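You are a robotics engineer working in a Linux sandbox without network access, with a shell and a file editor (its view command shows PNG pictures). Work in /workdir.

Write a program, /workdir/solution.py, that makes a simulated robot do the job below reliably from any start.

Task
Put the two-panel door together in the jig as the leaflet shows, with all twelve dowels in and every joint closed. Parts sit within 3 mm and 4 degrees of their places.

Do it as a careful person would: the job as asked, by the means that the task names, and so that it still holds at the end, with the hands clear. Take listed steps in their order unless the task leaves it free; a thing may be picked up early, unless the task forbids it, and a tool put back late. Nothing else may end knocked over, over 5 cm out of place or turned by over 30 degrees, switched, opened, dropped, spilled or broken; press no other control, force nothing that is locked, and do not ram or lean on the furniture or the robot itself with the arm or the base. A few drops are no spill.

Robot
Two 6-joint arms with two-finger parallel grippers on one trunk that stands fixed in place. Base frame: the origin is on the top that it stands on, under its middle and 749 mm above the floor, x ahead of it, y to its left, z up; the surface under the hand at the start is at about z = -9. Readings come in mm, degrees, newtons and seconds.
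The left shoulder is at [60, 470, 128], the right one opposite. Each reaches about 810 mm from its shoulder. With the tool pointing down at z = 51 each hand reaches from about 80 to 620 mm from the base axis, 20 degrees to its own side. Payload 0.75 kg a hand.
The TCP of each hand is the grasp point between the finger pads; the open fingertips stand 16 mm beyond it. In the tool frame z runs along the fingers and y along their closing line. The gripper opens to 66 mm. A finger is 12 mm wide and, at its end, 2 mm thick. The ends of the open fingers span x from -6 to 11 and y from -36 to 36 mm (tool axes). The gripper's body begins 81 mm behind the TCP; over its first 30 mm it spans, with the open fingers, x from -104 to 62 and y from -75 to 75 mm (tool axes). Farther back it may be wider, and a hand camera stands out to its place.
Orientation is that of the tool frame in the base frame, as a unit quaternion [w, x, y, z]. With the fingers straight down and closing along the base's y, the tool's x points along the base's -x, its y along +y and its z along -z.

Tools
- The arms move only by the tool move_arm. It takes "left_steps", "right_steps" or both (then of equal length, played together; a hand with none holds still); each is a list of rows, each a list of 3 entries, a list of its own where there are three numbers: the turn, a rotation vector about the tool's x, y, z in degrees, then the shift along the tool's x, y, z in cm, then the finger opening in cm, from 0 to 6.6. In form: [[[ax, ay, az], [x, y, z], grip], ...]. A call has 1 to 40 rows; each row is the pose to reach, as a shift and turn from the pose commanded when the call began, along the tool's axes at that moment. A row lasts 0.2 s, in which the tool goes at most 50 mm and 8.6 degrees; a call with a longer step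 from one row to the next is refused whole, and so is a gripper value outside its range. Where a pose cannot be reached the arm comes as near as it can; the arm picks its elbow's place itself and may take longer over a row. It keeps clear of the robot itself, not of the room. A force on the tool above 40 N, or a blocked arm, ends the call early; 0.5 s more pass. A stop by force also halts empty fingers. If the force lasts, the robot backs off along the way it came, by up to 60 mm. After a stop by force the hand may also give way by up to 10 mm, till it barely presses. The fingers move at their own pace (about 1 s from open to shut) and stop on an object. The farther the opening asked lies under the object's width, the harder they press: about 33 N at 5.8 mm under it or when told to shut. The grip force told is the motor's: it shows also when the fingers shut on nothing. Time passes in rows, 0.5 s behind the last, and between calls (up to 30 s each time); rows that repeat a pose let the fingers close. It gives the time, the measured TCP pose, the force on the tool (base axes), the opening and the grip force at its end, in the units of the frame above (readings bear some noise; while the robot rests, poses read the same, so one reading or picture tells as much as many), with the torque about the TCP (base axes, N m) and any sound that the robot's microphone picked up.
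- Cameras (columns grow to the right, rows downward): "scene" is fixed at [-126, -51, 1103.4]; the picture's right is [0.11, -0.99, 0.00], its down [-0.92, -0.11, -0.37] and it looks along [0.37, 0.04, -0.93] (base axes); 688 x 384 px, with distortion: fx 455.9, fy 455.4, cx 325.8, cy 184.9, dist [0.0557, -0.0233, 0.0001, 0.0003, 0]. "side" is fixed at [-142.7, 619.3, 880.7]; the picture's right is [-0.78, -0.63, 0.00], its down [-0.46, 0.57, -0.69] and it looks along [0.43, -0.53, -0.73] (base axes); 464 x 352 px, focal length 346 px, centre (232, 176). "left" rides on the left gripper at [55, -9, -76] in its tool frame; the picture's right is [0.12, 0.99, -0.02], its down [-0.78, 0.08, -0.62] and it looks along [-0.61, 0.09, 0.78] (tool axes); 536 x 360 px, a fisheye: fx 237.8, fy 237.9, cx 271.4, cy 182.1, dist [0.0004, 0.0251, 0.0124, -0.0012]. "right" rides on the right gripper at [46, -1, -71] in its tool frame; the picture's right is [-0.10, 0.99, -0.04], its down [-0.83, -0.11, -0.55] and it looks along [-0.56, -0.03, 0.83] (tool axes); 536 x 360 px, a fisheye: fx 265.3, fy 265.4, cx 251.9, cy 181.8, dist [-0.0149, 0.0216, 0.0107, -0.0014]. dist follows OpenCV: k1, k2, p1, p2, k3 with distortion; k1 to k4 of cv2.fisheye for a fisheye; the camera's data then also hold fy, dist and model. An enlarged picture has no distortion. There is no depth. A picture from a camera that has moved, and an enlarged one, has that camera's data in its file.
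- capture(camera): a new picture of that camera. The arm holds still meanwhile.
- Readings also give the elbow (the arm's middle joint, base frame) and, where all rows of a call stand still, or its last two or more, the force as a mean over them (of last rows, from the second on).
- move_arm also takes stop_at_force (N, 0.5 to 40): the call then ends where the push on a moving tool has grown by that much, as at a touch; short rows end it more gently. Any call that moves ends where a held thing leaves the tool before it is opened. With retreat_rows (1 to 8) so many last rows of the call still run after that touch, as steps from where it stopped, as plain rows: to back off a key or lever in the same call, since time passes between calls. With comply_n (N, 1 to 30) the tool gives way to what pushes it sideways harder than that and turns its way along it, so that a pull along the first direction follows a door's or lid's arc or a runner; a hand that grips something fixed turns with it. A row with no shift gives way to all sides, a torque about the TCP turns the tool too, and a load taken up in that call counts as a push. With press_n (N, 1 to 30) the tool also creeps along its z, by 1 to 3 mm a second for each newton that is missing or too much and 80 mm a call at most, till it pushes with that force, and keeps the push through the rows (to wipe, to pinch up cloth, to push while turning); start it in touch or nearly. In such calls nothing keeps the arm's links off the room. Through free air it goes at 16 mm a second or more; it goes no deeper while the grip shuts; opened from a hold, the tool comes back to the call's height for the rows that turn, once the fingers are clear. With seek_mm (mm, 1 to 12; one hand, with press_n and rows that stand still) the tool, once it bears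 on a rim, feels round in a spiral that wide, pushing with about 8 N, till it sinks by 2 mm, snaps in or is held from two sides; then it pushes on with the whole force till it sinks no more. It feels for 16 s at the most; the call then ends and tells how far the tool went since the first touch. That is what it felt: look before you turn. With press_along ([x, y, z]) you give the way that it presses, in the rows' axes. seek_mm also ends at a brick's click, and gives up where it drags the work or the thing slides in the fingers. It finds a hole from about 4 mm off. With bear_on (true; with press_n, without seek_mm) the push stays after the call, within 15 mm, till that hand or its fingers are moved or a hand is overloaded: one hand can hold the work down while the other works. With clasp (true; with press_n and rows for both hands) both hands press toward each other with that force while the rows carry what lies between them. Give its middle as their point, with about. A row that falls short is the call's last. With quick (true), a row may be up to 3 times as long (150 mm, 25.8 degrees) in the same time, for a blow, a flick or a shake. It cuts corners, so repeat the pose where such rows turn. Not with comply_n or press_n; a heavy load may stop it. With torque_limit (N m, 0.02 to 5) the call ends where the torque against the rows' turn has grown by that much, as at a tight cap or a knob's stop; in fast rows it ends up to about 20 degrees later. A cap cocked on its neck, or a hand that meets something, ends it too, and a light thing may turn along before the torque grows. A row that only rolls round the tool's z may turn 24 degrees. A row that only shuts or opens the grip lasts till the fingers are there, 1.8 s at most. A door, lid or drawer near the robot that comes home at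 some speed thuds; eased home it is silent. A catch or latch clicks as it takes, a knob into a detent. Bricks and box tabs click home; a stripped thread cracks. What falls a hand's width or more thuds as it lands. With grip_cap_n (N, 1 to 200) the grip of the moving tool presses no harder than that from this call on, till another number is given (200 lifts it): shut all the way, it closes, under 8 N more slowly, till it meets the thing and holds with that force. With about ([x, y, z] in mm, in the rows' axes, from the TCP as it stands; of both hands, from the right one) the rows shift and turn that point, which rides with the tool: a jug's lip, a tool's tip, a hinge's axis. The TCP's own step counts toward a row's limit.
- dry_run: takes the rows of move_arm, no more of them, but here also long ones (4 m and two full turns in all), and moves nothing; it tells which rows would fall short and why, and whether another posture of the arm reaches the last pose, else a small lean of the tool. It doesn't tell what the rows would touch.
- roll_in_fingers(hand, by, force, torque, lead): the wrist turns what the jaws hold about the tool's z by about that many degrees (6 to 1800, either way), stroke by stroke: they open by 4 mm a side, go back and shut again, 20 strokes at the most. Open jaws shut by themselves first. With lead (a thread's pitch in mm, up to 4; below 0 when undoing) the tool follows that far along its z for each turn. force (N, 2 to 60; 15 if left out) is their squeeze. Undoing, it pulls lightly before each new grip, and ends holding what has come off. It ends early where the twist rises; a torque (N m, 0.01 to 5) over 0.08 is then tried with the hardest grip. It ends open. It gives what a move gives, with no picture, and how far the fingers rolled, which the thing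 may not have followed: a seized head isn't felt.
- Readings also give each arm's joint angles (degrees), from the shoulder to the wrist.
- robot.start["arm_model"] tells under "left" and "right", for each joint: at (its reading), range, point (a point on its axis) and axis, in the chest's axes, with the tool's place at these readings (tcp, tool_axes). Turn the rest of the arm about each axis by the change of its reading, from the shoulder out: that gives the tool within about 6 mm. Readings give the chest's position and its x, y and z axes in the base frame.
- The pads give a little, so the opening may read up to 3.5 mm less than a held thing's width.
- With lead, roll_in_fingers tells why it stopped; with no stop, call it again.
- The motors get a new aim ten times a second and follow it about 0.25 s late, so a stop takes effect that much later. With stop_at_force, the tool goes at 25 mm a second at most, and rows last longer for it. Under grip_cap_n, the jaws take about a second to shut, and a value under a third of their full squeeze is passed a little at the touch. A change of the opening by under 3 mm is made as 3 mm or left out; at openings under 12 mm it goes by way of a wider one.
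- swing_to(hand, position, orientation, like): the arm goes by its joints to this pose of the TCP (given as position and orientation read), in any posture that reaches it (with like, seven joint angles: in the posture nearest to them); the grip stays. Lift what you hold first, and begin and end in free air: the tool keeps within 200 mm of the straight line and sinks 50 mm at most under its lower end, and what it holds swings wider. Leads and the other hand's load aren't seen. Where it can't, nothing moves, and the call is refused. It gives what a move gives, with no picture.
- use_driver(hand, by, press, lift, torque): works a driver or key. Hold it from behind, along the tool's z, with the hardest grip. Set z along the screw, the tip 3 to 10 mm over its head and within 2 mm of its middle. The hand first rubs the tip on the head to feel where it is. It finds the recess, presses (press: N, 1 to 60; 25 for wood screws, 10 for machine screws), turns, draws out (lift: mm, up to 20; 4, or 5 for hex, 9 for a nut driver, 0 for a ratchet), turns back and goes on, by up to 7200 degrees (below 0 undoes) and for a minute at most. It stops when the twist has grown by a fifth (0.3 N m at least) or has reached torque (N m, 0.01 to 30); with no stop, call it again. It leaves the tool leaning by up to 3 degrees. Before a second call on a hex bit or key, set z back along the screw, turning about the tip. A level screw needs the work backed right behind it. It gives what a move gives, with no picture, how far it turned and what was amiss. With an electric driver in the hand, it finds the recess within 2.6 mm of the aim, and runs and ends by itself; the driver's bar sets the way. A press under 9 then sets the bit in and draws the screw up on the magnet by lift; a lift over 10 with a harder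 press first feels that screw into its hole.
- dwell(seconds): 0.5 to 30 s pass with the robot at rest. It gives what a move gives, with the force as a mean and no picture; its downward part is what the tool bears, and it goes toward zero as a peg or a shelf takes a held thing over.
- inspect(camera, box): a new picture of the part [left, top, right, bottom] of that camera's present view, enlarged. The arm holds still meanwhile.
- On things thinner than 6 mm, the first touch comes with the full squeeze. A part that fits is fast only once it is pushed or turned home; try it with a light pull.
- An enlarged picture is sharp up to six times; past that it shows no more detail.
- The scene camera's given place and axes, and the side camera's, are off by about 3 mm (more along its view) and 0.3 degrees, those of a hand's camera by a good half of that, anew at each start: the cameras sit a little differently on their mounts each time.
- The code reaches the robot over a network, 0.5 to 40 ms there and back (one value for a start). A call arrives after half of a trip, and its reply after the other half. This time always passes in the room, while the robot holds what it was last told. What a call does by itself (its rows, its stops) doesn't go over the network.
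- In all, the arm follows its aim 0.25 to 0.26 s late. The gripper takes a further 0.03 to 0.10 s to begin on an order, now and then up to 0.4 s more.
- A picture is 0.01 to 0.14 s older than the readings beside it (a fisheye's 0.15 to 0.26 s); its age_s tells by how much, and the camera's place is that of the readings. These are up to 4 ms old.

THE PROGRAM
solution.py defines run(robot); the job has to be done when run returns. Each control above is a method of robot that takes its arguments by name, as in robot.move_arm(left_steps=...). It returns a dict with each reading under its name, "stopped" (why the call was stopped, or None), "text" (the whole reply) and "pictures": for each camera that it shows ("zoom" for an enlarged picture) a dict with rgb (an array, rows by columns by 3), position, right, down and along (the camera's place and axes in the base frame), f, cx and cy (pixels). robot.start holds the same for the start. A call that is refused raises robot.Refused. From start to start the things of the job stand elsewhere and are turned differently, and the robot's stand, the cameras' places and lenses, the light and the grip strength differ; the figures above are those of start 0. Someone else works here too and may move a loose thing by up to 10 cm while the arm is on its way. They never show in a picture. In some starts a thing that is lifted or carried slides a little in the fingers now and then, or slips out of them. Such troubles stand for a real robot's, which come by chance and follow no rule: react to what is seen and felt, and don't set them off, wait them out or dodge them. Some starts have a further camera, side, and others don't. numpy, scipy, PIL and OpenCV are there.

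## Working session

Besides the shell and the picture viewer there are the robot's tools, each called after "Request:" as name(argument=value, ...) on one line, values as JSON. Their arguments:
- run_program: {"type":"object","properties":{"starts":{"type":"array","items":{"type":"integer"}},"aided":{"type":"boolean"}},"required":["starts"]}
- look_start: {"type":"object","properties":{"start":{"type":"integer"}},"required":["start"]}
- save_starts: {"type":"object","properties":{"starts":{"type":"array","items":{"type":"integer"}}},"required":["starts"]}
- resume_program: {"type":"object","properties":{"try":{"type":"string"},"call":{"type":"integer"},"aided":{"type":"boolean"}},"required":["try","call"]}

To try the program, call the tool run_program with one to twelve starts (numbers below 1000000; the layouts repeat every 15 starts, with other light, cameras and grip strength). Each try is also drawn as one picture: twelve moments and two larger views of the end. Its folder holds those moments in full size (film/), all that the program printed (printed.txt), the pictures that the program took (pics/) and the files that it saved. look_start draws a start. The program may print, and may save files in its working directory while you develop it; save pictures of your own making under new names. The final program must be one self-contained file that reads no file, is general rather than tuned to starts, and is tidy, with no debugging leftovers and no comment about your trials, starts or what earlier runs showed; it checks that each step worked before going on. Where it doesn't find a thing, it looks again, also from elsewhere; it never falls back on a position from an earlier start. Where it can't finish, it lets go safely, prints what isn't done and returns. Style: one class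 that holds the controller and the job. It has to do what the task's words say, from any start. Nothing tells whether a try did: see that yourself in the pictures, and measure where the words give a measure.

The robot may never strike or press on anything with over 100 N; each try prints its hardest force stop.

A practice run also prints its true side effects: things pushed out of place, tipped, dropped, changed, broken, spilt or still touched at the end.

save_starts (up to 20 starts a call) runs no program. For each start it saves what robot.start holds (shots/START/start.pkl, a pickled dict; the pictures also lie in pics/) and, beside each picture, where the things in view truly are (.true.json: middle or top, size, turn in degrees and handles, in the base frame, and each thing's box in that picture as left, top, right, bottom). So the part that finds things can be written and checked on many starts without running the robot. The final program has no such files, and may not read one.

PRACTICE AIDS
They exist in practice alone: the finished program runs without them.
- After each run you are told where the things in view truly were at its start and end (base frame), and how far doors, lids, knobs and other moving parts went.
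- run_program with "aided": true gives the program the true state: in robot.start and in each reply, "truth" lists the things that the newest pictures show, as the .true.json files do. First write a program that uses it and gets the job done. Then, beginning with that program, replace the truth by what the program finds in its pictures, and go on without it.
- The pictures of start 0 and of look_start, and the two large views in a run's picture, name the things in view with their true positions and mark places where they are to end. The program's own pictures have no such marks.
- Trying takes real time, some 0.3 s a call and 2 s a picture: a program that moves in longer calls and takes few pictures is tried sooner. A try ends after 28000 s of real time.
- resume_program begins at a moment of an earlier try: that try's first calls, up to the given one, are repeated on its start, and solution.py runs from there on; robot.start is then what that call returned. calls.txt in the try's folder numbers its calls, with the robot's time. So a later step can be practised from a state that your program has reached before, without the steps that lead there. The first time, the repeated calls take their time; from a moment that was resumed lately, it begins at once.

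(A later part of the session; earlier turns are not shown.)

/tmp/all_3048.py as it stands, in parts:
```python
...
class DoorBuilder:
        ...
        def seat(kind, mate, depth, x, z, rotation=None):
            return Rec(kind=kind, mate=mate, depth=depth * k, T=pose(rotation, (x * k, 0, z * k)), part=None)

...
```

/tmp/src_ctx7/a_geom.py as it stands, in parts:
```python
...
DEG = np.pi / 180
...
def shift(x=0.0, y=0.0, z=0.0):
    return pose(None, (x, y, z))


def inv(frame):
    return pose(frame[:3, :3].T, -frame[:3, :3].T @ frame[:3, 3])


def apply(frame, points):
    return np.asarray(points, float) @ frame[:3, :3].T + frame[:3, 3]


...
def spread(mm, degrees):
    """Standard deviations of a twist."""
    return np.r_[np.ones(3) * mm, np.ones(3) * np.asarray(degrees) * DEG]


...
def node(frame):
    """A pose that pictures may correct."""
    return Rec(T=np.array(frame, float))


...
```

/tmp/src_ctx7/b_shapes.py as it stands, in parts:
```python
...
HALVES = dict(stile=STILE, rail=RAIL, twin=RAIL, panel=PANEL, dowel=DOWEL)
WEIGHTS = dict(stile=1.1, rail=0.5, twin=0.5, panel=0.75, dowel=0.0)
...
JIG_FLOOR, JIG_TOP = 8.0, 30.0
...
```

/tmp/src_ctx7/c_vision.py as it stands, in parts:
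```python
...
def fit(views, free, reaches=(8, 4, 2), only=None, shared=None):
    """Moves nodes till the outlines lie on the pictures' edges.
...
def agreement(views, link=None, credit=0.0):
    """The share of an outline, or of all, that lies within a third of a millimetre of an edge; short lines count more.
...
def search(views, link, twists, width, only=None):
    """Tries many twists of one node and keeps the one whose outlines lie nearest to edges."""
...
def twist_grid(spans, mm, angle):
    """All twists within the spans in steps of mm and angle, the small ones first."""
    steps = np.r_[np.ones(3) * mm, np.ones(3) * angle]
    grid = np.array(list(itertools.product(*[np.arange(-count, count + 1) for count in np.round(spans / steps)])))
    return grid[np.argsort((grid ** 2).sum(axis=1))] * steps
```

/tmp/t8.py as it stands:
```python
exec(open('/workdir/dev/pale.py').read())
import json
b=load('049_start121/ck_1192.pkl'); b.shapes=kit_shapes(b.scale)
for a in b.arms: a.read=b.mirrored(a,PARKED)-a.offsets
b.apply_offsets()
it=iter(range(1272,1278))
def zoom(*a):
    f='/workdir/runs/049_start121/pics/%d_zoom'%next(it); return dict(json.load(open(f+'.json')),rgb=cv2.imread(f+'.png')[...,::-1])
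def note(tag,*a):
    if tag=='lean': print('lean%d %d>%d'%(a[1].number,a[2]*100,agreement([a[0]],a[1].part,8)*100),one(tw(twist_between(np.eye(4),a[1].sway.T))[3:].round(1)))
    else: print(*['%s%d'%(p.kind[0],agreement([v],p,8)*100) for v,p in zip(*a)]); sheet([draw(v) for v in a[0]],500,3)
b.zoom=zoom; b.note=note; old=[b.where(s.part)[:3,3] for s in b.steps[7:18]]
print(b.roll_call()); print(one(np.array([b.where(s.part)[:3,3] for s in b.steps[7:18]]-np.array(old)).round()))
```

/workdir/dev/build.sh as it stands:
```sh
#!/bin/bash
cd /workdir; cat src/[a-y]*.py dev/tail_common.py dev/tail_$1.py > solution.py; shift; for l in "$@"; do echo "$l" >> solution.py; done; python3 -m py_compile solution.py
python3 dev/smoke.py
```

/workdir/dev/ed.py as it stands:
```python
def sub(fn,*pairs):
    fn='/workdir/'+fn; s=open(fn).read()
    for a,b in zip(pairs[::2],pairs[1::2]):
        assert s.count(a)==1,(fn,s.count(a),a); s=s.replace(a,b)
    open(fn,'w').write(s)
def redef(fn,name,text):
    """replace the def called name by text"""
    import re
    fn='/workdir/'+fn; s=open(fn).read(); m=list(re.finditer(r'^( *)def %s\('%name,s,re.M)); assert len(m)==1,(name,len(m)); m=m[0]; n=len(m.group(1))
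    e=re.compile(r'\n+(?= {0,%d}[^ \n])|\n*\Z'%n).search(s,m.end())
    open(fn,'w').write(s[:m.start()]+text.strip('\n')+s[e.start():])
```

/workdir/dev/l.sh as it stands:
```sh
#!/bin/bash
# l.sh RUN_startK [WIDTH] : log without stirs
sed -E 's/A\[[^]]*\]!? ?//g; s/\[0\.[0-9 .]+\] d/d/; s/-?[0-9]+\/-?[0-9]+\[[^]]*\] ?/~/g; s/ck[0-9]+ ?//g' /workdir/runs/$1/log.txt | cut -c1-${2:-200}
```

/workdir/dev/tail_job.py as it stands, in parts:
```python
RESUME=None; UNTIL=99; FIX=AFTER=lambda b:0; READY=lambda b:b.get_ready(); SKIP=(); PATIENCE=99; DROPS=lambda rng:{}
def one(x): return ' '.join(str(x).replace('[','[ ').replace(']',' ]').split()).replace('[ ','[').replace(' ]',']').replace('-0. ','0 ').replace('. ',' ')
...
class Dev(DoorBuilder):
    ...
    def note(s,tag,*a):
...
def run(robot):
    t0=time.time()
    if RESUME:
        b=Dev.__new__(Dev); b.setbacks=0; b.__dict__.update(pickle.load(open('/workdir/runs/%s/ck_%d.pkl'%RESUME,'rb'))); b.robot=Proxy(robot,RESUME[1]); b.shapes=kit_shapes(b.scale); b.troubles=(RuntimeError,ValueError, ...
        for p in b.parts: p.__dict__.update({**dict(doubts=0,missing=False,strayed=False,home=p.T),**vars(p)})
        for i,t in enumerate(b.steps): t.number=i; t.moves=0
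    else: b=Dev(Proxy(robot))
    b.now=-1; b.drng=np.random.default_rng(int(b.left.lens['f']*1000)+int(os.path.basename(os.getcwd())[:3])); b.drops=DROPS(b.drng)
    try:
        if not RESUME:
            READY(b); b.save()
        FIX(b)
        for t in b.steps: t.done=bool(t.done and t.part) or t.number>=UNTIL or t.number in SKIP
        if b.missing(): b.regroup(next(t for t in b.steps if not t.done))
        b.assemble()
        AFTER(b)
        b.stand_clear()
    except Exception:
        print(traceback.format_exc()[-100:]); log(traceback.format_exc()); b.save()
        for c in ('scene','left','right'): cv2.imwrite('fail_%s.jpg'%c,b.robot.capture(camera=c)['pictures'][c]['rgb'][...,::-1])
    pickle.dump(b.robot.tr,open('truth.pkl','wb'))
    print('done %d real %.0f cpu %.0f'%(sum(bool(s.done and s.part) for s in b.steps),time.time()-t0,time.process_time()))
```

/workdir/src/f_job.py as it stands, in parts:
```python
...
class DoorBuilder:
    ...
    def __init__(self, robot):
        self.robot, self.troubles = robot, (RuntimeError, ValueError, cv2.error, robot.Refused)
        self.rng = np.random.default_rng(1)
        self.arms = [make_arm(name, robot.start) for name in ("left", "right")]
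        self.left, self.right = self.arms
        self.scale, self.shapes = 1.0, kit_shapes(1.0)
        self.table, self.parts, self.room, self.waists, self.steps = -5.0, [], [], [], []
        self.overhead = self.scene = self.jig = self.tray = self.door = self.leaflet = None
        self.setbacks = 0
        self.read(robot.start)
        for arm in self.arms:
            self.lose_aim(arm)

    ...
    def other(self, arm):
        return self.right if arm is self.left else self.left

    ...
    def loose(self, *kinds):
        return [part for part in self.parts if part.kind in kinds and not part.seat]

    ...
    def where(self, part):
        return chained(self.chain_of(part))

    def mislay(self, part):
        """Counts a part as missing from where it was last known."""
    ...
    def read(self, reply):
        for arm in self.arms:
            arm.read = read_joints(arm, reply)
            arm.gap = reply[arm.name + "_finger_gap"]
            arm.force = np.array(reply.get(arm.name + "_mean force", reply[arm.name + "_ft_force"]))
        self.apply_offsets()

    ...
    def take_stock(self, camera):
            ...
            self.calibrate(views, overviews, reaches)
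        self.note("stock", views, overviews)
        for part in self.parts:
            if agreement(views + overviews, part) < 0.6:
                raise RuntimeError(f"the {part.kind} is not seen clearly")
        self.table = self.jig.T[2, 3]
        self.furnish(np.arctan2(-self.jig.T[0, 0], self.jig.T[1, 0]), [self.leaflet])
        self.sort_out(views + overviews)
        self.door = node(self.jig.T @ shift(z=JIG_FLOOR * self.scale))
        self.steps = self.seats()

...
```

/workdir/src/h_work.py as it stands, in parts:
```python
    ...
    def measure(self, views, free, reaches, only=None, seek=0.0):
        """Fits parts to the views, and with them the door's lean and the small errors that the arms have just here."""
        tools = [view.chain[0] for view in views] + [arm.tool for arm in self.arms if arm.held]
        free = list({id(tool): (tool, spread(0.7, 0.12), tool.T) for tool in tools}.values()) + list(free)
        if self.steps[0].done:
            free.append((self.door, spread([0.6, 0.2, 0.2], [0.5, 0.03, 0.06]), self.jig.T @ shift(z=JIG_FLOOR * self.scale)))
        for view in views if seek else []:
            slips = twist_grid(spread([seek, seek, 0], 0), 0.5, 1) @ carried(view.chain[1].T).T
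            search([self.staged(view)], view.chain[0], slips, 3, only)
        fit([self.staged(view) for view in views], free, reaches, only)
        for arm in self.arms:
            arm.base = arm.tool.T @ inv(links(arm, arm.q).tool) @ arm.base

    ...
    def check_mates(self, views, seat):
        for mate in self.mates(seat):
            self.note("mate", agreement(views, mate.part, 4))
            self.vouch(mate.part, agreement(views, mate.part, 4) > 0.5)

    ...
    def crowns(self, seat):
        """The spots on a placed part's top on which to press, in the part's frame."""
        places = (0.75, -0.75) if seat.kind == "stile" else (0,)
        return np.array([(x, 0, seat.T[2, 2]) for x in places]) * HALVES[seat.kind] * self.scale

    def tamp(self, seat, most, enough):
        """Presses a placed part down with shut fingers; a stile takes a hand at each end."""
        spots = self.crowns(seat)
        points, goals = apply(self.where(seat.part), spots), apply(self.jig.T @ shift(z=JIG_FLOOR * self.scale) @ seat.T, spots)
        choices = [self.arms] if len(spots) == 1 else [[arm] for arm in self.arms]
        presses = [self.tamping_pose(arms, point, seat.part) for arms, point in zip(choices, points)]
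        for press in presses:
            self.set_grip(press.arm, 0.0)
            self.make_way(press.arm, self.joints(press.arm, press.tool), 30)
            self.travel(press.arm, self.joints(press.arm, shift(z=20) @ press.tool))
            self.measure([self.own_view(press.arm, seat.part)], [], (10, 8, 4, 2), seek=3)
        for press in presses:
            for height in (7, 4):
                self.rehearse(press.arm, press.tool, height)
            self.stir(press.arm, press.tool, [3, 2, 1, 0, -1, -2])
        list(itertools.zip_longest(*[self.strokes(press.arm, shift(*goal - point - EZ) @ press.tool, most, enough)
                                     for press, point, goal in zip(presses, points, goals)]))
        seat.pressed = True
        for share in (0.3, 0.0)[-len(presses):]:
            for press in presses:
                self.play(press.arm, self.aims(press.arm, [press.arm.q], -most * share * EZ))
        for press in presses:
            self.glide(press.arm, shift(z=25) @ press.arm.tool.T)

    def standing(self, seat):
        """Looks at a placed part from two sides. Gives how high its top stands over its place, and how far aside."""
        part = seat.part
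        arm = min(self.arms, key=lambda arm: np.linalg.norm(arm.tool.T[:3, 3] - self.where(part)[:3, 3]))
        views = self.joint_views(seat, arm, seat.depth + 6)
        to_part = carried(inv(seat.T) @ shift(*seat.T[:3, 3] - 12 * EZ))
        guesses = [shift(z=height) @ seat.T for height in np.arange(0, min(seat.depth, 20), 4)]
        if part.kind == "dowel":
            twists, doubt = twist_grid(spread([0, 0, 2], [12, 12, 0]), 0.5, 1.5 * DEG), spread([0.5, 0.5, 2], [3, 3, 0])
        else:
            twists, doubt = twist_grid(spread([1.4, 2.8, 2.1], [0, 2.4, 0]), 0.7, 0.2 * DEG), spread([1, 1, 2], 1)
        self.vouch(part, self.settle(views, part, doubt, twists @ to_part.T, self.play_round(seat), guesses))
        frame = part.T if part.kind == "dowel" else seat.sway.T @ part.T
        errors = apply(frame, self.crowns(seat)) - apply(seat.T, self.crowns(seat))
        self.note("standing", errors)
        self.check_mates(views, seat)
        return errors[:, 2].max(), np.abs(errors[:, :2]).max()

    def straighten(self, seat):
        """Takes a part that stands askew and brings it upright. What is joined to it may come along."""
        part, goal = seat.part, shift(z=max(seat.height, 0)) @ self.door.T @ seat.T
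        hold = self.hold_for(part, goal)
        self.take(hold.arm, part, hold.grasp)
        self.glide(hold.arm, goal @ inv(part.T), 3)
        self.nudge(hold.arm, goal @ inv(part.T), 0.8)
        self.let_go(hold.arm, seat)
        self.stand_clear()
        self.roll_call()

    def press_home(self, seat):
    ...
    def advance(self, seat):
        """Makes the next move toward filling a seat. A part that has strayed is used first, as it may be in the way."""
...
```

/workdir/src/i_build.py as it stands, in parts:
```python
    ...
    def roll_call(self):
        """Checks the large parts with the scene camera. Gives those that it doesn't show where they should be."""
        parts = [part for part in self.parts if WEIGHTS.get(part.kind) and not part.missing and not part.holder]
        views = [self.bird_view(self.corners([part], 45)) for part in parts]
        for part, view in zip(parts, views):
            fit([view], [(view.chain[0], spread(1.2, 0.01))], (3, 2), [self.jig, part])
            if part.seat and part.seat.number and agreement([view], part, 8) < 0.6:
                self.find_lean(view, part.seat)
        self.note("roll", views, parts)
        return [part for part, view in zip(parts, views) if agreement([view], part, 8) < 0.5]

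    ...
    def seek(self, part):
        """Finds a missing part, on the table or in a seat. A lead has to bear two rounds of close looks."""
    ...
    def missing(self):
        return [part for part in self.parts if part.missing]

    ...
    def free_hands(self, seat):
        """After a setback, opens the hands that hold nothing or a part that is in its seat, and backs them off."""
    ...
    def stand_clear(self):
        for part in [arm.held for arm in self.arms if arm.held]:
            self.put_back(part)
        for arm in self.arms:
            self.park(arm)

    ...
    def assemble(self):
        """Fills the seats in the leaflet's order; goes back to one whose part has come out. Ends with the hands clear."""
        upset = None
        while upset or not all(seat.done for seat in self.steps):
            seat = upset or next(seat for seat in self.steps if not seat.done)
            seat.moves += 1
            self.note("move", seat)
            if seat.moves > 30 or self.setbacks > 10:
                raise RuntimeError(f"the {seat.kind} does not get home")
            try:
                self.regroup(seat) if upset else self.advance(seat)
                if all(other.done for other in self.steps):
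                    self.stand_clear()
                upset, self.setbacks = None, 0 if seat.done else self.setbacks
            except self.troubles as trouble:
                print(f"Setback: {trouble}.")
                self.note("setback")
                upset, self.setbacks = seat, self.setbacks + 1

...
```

```bash
cd /workdir && cat > /tmp/e.py <<'E'
exec(open('/workdir/dev/ed.py').read())
sub('src/i_build.py','''            fit([view], [(view.chain[0], spread(1.2, 0.01))], (3, 2), [self.jig, part])
''','''            tilt = [(self.door, spread(0.3, [4, 0.05, 0.1]), self.upright)] if part is self.steps[0].part else []
            fit([view], [(view.chain[0], spread(1.2, 0.01))], (3, 2), [self.jig, part])
            if tilt and agreement([view], part, 8) < 0.6:
                search([view], self.door, twist_grid(spread(0, [8, 0, 0]), 1, 0.25 * DEG), 2, [part])
                fit([view], tilt + [(view.chain[0], spread(1.2, 0.01))], (3, 2), [self.jig, part])
''','''        parts = [part for part in self.parts if WEIGHTS.get(part.kind) and not part.missing and not part.holder]
''','''        parts = [seat.part for seat in self.steps if seat.part] + self.loose(*HALVES)
        parts = [part for part in parts if part.kind != "dowel" and not part.missing and not part.holder]
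''')
sub('src/f_job.py','''        self.door = node(self.jig.T @ shift(z=JIG_FLOOR * self.scale))
''','''        self.upright = self.jig.T @ shift(z=JIG_FLOOR * self.scale)
        self.door = node(self.upright)
''','self.door = self.leaflet = None','self.leaflet = self.upright = self.door = None')
sub('src/h_work.py','0.06]), self.jig.T @ shift(z=JIG_FLOOR * self.scale)))','0.06]), self.upright))','apply(self.jig.T @ shift(z=JIG_FLOOR * self.scale) @ seat.T, spots)','apply(self.upright @ seat.T, spots)',
'shift(z=max(seat.height, 0)) @ self.door.T @ seat.T','shift(z=max(seat.height, 0)) @ self.upright @ seat.T',
'''        frame = part.T if part.kind == "dowel" else seat.sway.T @ part.T
        errors = apply(frame, self.crowns(seat)) - apply(seat.T, self.crowns(seat))
        self.note("standing", errors)
        self.check_mates(views, seat)
        return errors[:, 2].max(), np.abs(errors[:, :2]).max()
''','''        in_door, in_jig = (apply(frame, self.crowns(seat)) - apply(seat.T, self.crowns(seat)) for frame in
                           (part.T if part.kind == "dowel" else seat.sway.T @ part.T, inv(self.upright) @ self.where(part)))
        self.note("standing", np.c_[in_jig[:, :2], in_door[:, 2]])
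        self.check_mates(views, seat)
        return in_door[:, 2].max(), np.abs(in_jig[:, :2]).max()
''')
sub('dev/tail_job.py',"b.overhead.setdefault('name','scene');","b.overhead.setdefault('name','scene'); b.upright=b.jig.T@shift(z=8*b.scale);")
E
python3 /tmp/e.py; sed -i 's/^b.apply_offsets()/b.apply_offsets(); b.upright=b.jig.T@shift(z=8*b.scale)/; s/it=iter(range(1272,1278))/it=iter([1272,1274,1273,1275,1276,1277])/; s/^print(b.roll_call());/print(len(b.roll_call()),tw(twist_between(b.upright,b.door.T)));/' /tmp/t8.py;  python3 /tmp/t8.py | cut -c1-400
```

```text
lean7 31>84 [-5 -0.1 -0.4]
lean8 31>91 [-7.4 -4.1 0.8]
lean9 34>96 [-4.8 -0.2 -0.7]
lean10 36>97 [-5 -0.2 -0.1]
lean11 34>84 [-5.9 1.4 -0.2]
s95 t90 r97 r96 p97 p84
0 [-0.2   0.    0.08 -2.02  0.   -0.03]
[[-10 1 -1.] [-14 -6 -0.] [-11 0 -0.] [-11 0 -1.] [-13 2 -1.] [-19 2 -1.] [-19 2 -1.] [-21 0 -1.] [-20 0 -1.] [-28 -11 -1.] [-28 -11 -2.]]
```

```bash
cd /workdir && cat > /tmp/e.py <<'E'
exec(open('/workdir/dev/ed.py').read())
redef('src/i_build.py','regroup','''
    def review(self):
        """Looks the work over with the hands out of the way."""
        self.stand_clear()
        for part in self.roll_call():
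            self.mislay(part)

    def regroup(self, seat):
        """After a setback, finds out how things stand."""
        self.free_hands(seat)
        self.roll_call()
        if self.missing():
            self.review()
        for part in sorted(self.missing(), key=lambda part: part.T[2, 3] + 500 * (part.kind == "dowel")):
            self.seek(part)
''')
sub('src/i_build.py','''                self.regroup(seat) if upset else self.advance(seat)
                if all(other.done for other in self.steps):
                    self.stand_clear()
''','''                if upset or self.missing():
                    self.regroup(seat)
                else:
                    self.advance(seat)
                if all(other.done for other in self.steps):
                    self.review()
''')
sub('src/h_work.py','''        self.stand_clear()
        self.roll_call()
''','''        self.review()
''')
sub('dev/tail_job.py',"+int(os.path.basename(os.getcwd())[:3]))","+(SEED or int(os.path.basename(os.getcwd())[:3])))","RESUME=None;","RESUME=None; SEED=0;","        if b.missing(): b.regroup(next(t for t in b.steps if not t.done))\n","")
E
python3 /tmp/e.py; dev/build.sh job "RESUME=('042_start121',1186)" PATIENCE=6 "DROPS=lambda rng:{18:1}" SEED=49
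```

```text
Setback: the stile has slipped out of the left hand.
smoke ok inspect
```

Request:
resume_program(try="042_start121", call=1186)

```text
start 121: the program ran to its end; ended at 3903 s after 117 calls; force stops 0; side effects: pd stile1 was dropped, not set down; picture: runs/050_start121/film.png
truly, at the start (base frame, mm): door stile middle [377.0, 22.0, 8.0], turned -98.0 degrees; door stile middle [199.0, 49.0, 8.0], turned -95.0 degrees; single-grooved rail middle [321.0, 267.0, 13.0], turned -103.0 degrees; twin-grooved rail middle [316.0, 354.0, 13.0], turned -92.0 degrees; single-grooved rail middle [334.0, 436.0, 13.0], turned -111.0 degrees; door panel middle [331.0, -344.0, 93.0], turned -95.0 degrees; door panel middle [396.0, -349.0, 93.0], turned -95.0 degrees; fluted dowel middle [201.0, -262.0, 21.0], turned -95.0 degrees; fluted dowel middle [199.0, -290.0, 21.0], turned -95.0 degrees; fluted dowel middle [197.0, -318.0, 21.0], turned -95.0 degrees; fluted dowel middle [194.0, -346.0, 21.0], turned -95.0 degrees; fluted dowel middle [192.0, -374.0, 21.0], turned -95.0 degrees; fluted dowel middle [190.0, -402.0, 21.0], turned -95.0 degrees; fluted dowel middle [233.0, -265.0, 21.0], turned -95.0 degrees; fluted dowel middle [231.0, -293.0, 21.0], turned -95.0 degrees; fluted dowel middle [228.0, -321.0, 21.0], turned -95.0 degrees
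truly, at the end (base frame, mm): door stile middle [294.0, 6.0, 27.0], turned -95.0 degrees; door stile middle [377.0, 4.0, 8.0], turned -95.0 degrees; single-grooved rail middle [299.0, 174.0, 131.0], turned -95.0 degrees; twin-grooved rail middle [284.0, 6.0, 131.0], turned -95.0 degrees; single-grooved rail middle [270.0, -161.0, 131.0], turned 85.0 degrees; door panel middle [277.0, -78.0, 130.0], turned -95.0 degrees; door panel middle [291.0, 90.0, 130.0], turned -95.0 degrees; fluted dowel middle [275.0, 16.0, 211.0], turned 6.0 degrees; fluted dowel middle [274.0, -2.0, 211.0], turned 71.0 degrees; door leaflet middle [618.0, 335.0, 136.0], turned -102.0 degrees
   #1191 heard: thud
Setback: the stile has slipped out of the left hand.
Setback: no hand can get at the twin.
Setback: no hand can get at the twin.
Setback: no hand can get at the twin.
Setback: no hand can get at the twin.
Setback: no hand can get at the twin.
Setback: a panel is not where it was.
mber; assert s.setbacks<=PATIENCE
                              ^^^^^^^^^^^^^^^^^^^^
AssertionError

done 13 real 257 cpu 46
```

```bash
cd /workdir; dev/l.sh 050_start121 | head -70
```

```text
== 18 stile t=0 
DROP #1190 stile [326 96 415.]

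SETBACK #1192 the stile has slipped out of the left hand ['advance', 'hand_over', 'travel', 'go', 'follow', 'check_grips']
lean7 34>86 [-6.9 -0.1 -0.2] lean8 29>85 [-6.7 0.1 -0.1] lean10 40>94 [-6.8 -0.2 -0.2] lean11 36>74 [-8.1 -0.6 0.2] 
#1200 roll s80 t93 r92 r76 p94 p74 lean7 37>86 [-5 -0.2 -0.2] lean8 37>87 [-4.8 0.2 -0.1] lean9 49>94 [-4.4 -0.2 -0.2] lean10 39>76 [-1.4 -0.5 -0.1] lean11 35>97 [-4.3 -0.7 0.1] 
#1207 roll s97 t88 r95 r94 p76 p97 
#1208 pale 1 None 0.45 [380 5 4 85 0 84.] 
#1215 pale 3 None 0.45 [377 1 4 85 0 86.] 
#1215 seek 0.98 d [-2.4 1.6 -1.3 6.2 0.2 0.] 
#1221 pale 6 None 0.46 [379 3 4 85 0 94.] 
#1221 seek 0.92 d [0 0.2 0 -0.2 0 0.] grooves [0 0.13] 
FOUND stile [378 3 6 85 0 90.] None 
== 7 twin t=3692 
#1228 standing 0.86 d [-1.4 1.9 -0.8 -0.7 0 0.] stands [[-1.5 22 -0.4]] m88 m88 m86 m88 m88 m88 
SETBACK #1228 no hand can get at the twin ['advance', 'press_home', 'straighten', 'hold_for']
lean7 49>81 [-4.6 0 -0.3] lean10 50>95 [-4.9 -0.2 -0.2] lean11 57>97 [-4.7 -0.7 0.1] 
#1235 roll s95 t83 r66 r90 p95 p97 s96 
#1243 standing 0.98 d [0.1 1.4 0 -0.2 0 -0.1] stands [[-0.2 20.5 -0.4]] m88 m88 m83 m86 m81 m78 
SETBACK #1243 no hand can get at the twin ['advance', 'press_home', 'straighten', 'hold_for']
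lean8 52>96 [-5.6 0.2 0.1] lean10 51>97 [-5.4 0 -0.2] lean11 56>97 [-5.3 -0.5 0.1] 
#1250 roll s96 t86 r96 r90 p97 p97 s98 
#1255 standing 0.97 d [0.2 -0.3 0.2 0 -0.1 0.2] stands [[-0.2 19.9 -0.2]] m88 m88 m94 m94 m81 m78 
SETBACK #1255 no hand can get at the twin ['advance', 'press_home', 'straighten', 'hold_for']
lean10 43>83 [-1.1 0.7 -0.6] lean11 55>88 [-5.4 -0.7 0.2] 
#1262 roll s97 t82 r80 r94 p83 p88 s96 
#1271 standing 0.95 d [-0.1 0 0 0.1 0 -0.5] stands [[-0.2 20.5 -0.2]] m88 m88 m78 m94 m81 m70 
SETBACK #1271 no hand can get at the twin ['advance', 'press_home', 'straighten', 'hold_for']
lean10 50>97 [-6.8 1.7 -0.6] lean11 48>83 [-5.2 -1 0.3] 
#1278 roll s98 t82 r76 r88 p97 p83 s98 
#1284 standing 0.97 d [-0.1 0.2 0 -0.2 -0.1 0.4] stands [[-0.3 20 -0.3]] m88 m88 m94 m88 m81 m78 
SETBACK #1284 no hand can get at the twin ['advance', 'press_home', 'straighten', 'hold_for']
lean10 45>67 [-15.8 -0.4 -0.2] 
#1291 roll s79 t76 r71 r81 p67 p86 s97 
#1300 standing 0.86 d [0.1 0 -0.1 0.1 0 0.] stands [[-0.1 20.2 -0.4]] m88 m88 m47 
SETBACK #1300 a panel is not where it was ['advance', 'press_home', 'standing', 'check_mates', 'vouch']
Traceback (most recent call last):
  File "solution.py", line 2502, in run
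    b.assemble()
    ~~~~~~~~~~^^
  File "solution.py", line 2341, in assemble
    self.note("move", seat)
    ~~~~~~~~~^^^^^^^^^^^^^^
  File "solution.py", line 2470, in note
    s.now=a[0].number; assert s.setbacks<=PATIENCE
                              ^^^^^^^^^^^^^^^^^^^^
AssertionError
```

```bash
cd /workdir && ls && wc -l src/*.py
```

```text
__pycache__
cases
dev
mont.py
pics
runs
shots
solution.py
src
src_run034
src_run042
start0
tools_show.py
   122 src/a_geom.py
   164 src/b_shapes.py
   256 src/c_vision.py
   154 src/d_survey.py
   242 src/e_arm.py
    69 src/e_grasps.py
   486 src/f_job.py
   147 src/g_plan.py
   499 src/h_work.py
   252 src/i_build.py
  2391 total
```

```bash
cd /workdir && cat src/i_build.py
```

```text
    # ------------------------------------------------------------ finding missing parts

    def bird_view(self, points):
        """An overview whose small errors a fit may take up like those of a hand's picture."""
        return changed(self.overview(points), chain=[node(self.scene.T), node(np.eye(4))])

    def find_lean(self, view, seat):
        """Looks whether a placed part has been knocked askew. If so, its step has to be taken up again."""
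        before, merit, foot = seat.sway.T, agreement([view], seat.part, 8), self.foot_of(seat)
        for span in (14, 2):
            search([view], seat.sway, twist_grid(spread(0, [span, span, 0]), 1, span / 40 * DEG) @ foot.T, 3)
        fit([view], [(seat.sway, foot * spread([1.5 if seat.kind == "panel" else 0.5, 0.5, 1], 2))], (5, 3, 2))
        self.note("lean", view, seat, merit)
        if agreement([view], seat.part, 8) > max(merit + 0.2, 0.6):
            seat.done = False
        else:
            seat.sway.T = before

    def roll_call(self):
        """Checks the large parts with the scene camera. Gives those that it doesn't show where they should be."""
        parts = [seat.part for seat in self.steps if seat.part] + self.loose(*HALVES)
        parts = [part for part in parts if part.kind != "dowel" and not part.missing and not part.holder]
        views = [self.bird_view(self.corners([part], 45)) for part in parts]
        for part, view in zip(parts, views):
            tilt = [(self.door, spread(0.3, [4, 0.05, 0.1]), self.upright)] if part is self.steps[0].part else []
            fit([view], [(view.chain[0], spread(1.2, 0.01))], (3, 2), [self.jig, part])
            if tilt and agreement([view], part, 8) < 0.6:
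                search([view], self.door, twist_grid(spread(0, [8, 0, 0]), 1, 0.25 * DEG), 2, [part])
                fit([view], tilt + [(view.chain[0], spread(1.2, 0.01))], (3, 2), [self.jig, part])
            if part.seat and part.seat.number and agreement([view], part, 8) < 0.6:
                self.find_lean(view, part.seat)
        self.note("roll", views, parts)
        return [part for part, view in zip(parts, views) if agreement([view], part, 8) < 0.5]

    def lookouts(self, spot, radius):
        """Pictures of the table, outward from a spot; a hand looks where the scene camera can't."""
        unseen = np.array(list(itertools.product(range(-20, 641, 20), range(-560, 561, 20), [self.table + 32])))
        unseen = unseen[distances(unseen, self.obstacles(self.left, skip=self.missing(), alone=True)).min(axis=0) > 8]
        unseen, above = unseen[np.argsort(np.linalg.norm((unseen - spot)[:, :2], axis=1))], None
        while len(unseen):
            close = unseen[np.linalg.norm(unseen - unseen[0], axis=1) < radius]
            hidden = above and blocked(self.scene.T[:3, 3], close, above.things + above.screens).mean() > 0.5
            views = self.glances(close, [], self.jig.T[:3, 0], 1) if hidden else []
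            if not views:
                self.stand_clear()
                above = self.bird_view(self.around(close.mean(axis=0), [radius, radius, 0]))
            view = views[0] if views else above
            yield view
            unseen = unseen[~seen(view, unseen) & (np.linalg.norm(unseen - unseen[0], axis=1) > 30)]

    def glances(self, points, before, lengthwise, count):
        """Up to so many pictures of points from above, with whichever hands can take them."""
        near, views = self.left if points.mean(axis=0)[1] > 0 else self.right, []
        zone = [(make_shape([block(points.min(axis=0) - 1, points.max(axis=0) + 1)]), np.eye(4))]
        for arm in (near, self.other(near), near):
            if len(views) < count:
                views += self.watch(arm, points, [view for view in before + views if view.arm], lengthwise, 40, zone)
        return views

    def palest(self, views, part, frames, tried=()):
        """From these poses of a missing part, breeds the one that looks most like it, away from the spots tried."""
        half, table = HALVES[part.kind] * self.scale, self.area(-50, 650, -570, 570)
        leaflet, room = (plain_shape(self.leaflet[0].half + 25), [node(self.leaflet[1])]), boxed(self.room[1:] + self.waists)
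        for view in views:
            view.known = self.staged(view).things + view.screens + [leaflet]
            view.pale = np.log(view.image[..., :2] + 12).mean(axis=2) if part.kind == "dowel" else paleness(view, table)

        def score(batch):
            marks = np.mean([(rod_contrast if part.kind == "dowel" else box_cover)(view, half, batch) for view in views], axis=0)
            marks *= (distances(batch[:, :3, 3], room).min(axis=0) > 5) & (batch[:, 0, 3] > -30)
            for spot in tried:
                marks *= np.linalg.norm((batch[:, :3, 3] - spot)[:, :2], axis=1) > 15
            lowest = batch[:, 2, 3] - np.abs(batch[:, 2, :3]) @ half - self.table + 1
            return marks - np.maximum(-lowest / 20, lowest / 1000)

        return breed(score, frames, half, self.rng)

    def leads(self, part):
        """Poses at which a missing part may be: where it was or came from, then where pictures show its like.

        Each comes with the likeness that a close look has to show.
        """
        last, half, tried = part.T, HALVES[part.kind] * self.scale, []
        places = [self.door.T @ seat.T for seat in self.steps if seat.kind == part.kind and not seat.part] + [part.home]
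        for place in places:
            if np.hypot(*(last - place)[:2, 3]) < max(half.max() / 3, 8) and -5 < (last - place)[2, 3] < 2 * half.max() + 30:
                yield place, -np.inf
        for view in itertools.islice(self.lookouts(last[:3, 3], 120 + half.max()), 12):
            count = int(4e6 / half.max())
            middles = strewn(view, self.table + half[1] + self.rng.choice([0, 0, 0, 8, 18, 28], count), self.rng)
            lying = poses_of(np.c_[middles, self.rng.uniform(0, np.pi, (count, 1)) * EZ]) @ pose(rx(np.pi / 2))
            likeness, frame = self.palest([view], part, lying, tried)
            if likeness > LIKELY:
                tried.append(frame[:3, 3])
                yield frame, 0.8 * LIKELY

    def seek(self, part):
        """Finds a missing part, on the table or in a seat. A lead has to bear two rounds of close looks."""
        half, last = HALVES[part.kind] * self.scale, part.T
        doubt = np.r_[np.full(3, 8 + half.max() / 8), 0.3 + 2 * (half == half.max())]
        for lead, least in self.leads(part):
            views, part.T = [], lead
            for final in (False, True):
                points, start = self.corners([part], 25), part.T
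                views += [self.bird_view(points)] + self.glances(points, views, start[:3, half.argmax()], 2)
                twists = self.rng.normal(size=(10000, 6)) * self.rng.uniform(size=(10000, 6)) * doubt
                likeness, frame = self.palest(views, part, start @ poses_of(twists))
                part.missing = False
                search([self.staged(view) for view in views], part, twist_grid(spread(doubt[0] + 8, 0), 2, 1), 4, [part])
                guesses, part.T = [part.T, frame, frame @ HALF_TURNS[2]], start
                found = self.settle(views, part, spread(3, 4), twist_grid(spread(2, 0), 1, 1), (), guesses) and likeness > least
                if found and final:
                    return self.restock(views, part)
                part.T, part.missing = part.T if found else frame, True
                if not found and likeness < LIKELY:
                    break
            part.T = last
        raise RuntimeError(f"the {part.kind} cannot be found")

    def restock(self, views, part):
        """Tells which way round a part that was found lies, and whether it stands in a seat."""
        if part.kind in ("stile", "rail"):
            self.face_groove(views, part)
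        if part.kind == "dowel":
            part.T = part.T @ pose(rz(np.arctan2(part.T[2, 1], part.T[2, 0])))
        frame, part.passes, part.strayed = part.T, 0, True
        for seat, twin in itertools.product(self.steps, SYMMETRIES[part.kind]):
            if seat.kind == part.kind and not seat.part and self.is_started(changed(part, T=frame @ twin), seat):
                part.T = frame @ twin
                return self.install(part, seat)

    def missing(self):
        return [part for part in self.parts if part.missing]

    # ------------------------------------------------------------ setbacks, and the job as a whole

    def back_off(self, arm):
        """Takes an arm out of a tight spot, back or up as gives more room."""
        boxes, load, start = self.obstacles(arm), self.load_of(arm), arm.tool.T

        def room(way):
            path = [joints_for(arm, shift(*way * share) @ start, 7 * DEG) for share in (0.25, 0.5, 1)]
            return sum(-99 if q is None else clearance(arm, q, arm.gap, boxes, load) for q in path)

        if clearance(arm, arm.q, arm.gap, boxes, load) < 12:
            self.glide(arm, shift(*max([30 * EZ, -STANDOFF * start[:3, 2], 0 * EZ], key=room)) @ start, 5)

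    def put_back(self, part):
        """Sets a held part down where it came from."""
        place = Rec(kind=part.kind, T=inv(self.door.T) @ part.home, depth=STANDOFF - HOVER)
        plan = self.plan(part, place)
        while plan and plan.take and part.passes < 6:
            self.hand_over(part, plan.take, plan.frame)
            plan = self.plan(part, place)
        arm = part.holder
        cost, twin = self.set_down(arm, self.grasp_of(part), place, self.obstacles(arm, alone=True))
        if cost == np.inf:
            raise RuntimeError(f"the {part.kind} cannot be put back")
        goal = part.home @ twin @ inv(part.T)
        self.travel(arm, self.joints(arm, shift(z=STANDOFF) @ goal))
        self.approach(arm, shift(z=28) @ goal, 5)
        self.drive(arm, goal, 3)
        self.let_go(arm)

    def free_hands(self, seat):
        """After a setback, opens the hands that hold nothing or a part that is in its seat, and backs them off."""
        for arm in sorted(self.arms, key=lambda arm: bool(arm.held)):
            if not arm.held:
                self.set_grip(arm, arm.grip or opened(arm.gap))
            elif arm.held.seat or (arm.held.kind == seat.kind and self.is_started(arm.held, seat)):
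                self.let_go(arm, seat)
            self.back_off(arm)

    def stand_clear(self):
        for part in [arm.held for arm in self.arms if arm.held]:
            self.put_back(part)
        for arm in self.arms:
            self.park(arm)

    def review(self):
        """Looks the work over with the hands out of the way."""
        self.stand_clear()
        for part in self.roll_call():
            self.mislay(part)

    def regroup(self, seat):
        """After a setback, finds out how things stand."""
        self.free_hands(seat)
        self.roll_call()
        if self.missing():
            self.review()
        for part in sorted(self.missing(), key=lambda part: part.T[2, 3] + 500 * (part.kind == "dowel")):
            self.seek(part)

    def assemble(self):
        """Fills the seats in the leaflet's order; goes back to one whose part has come out. Ends with the hands clear."""
        upset = None
        while upset or not all(seat.done for seat in self.steps):
            seat = upset or next(seat for seat in self.steps if not seat.done)
            seat.moves += 1
            self.note("move", seat)
            if seat.moves > 30 or self.setbacks > 10:
                raise RuntimeError(f"the {seat.kind} does not get home")
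            try:
                if upset or self.missing():
                    self.regroup(seat)
                else:
                    self.advance(seat)
                if all(other.done for other in self.steps):
                    self.review()
                upset, self.setbacks = None, 0 if seat.done else self.setbacks
            except self.troubles as trouble:
                print(f"Setback: {trouble}.")
                self.note("setback")
                upset, self.setbacks = seat, self.setbacks + 1

    def get_ready(self):
        """Takes stock; if that fails, it looks again from other postures and, where there is one, with the side camera."""
        for self.setbacks, camera in enumerate(("scene", "side", "scene")):
            try:
                self.take_stock(camera if camera in self.robot.start["pictures"] else "scene")
                self.setbacks = 0
                return
            except self.troubles as trouble:
                print(f"Setback: {trouble}.")
        raise RuntimeError("the kit cannot be made out")

    def give_up(self):
        """Sets down what the hands hold, takes them clear and tells what is left to do."""
        left = [seat for seat in self.steps if not seat.done]
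        for _ in range(3 * bool(left)):
            try:
                self.free_hands(left[0])
                self.stand_clear()
                break
            except self.troubles as trouble:
                print(f"Setback: {trouble}.")
        print("Not done:", ", ".join(f"{seat.kind} (step {seat.number + 1})" for seat in left) or "the door")

    def build(self):
        try:
            self.get_ready()
            self.assemble()
        except self.troubles as trouble:
            print(f"Giving up: {trouble}.")
            return self.give_up()
        print("The door is together.")


def run(robot):
    DoorBuilder(robot).build()
```

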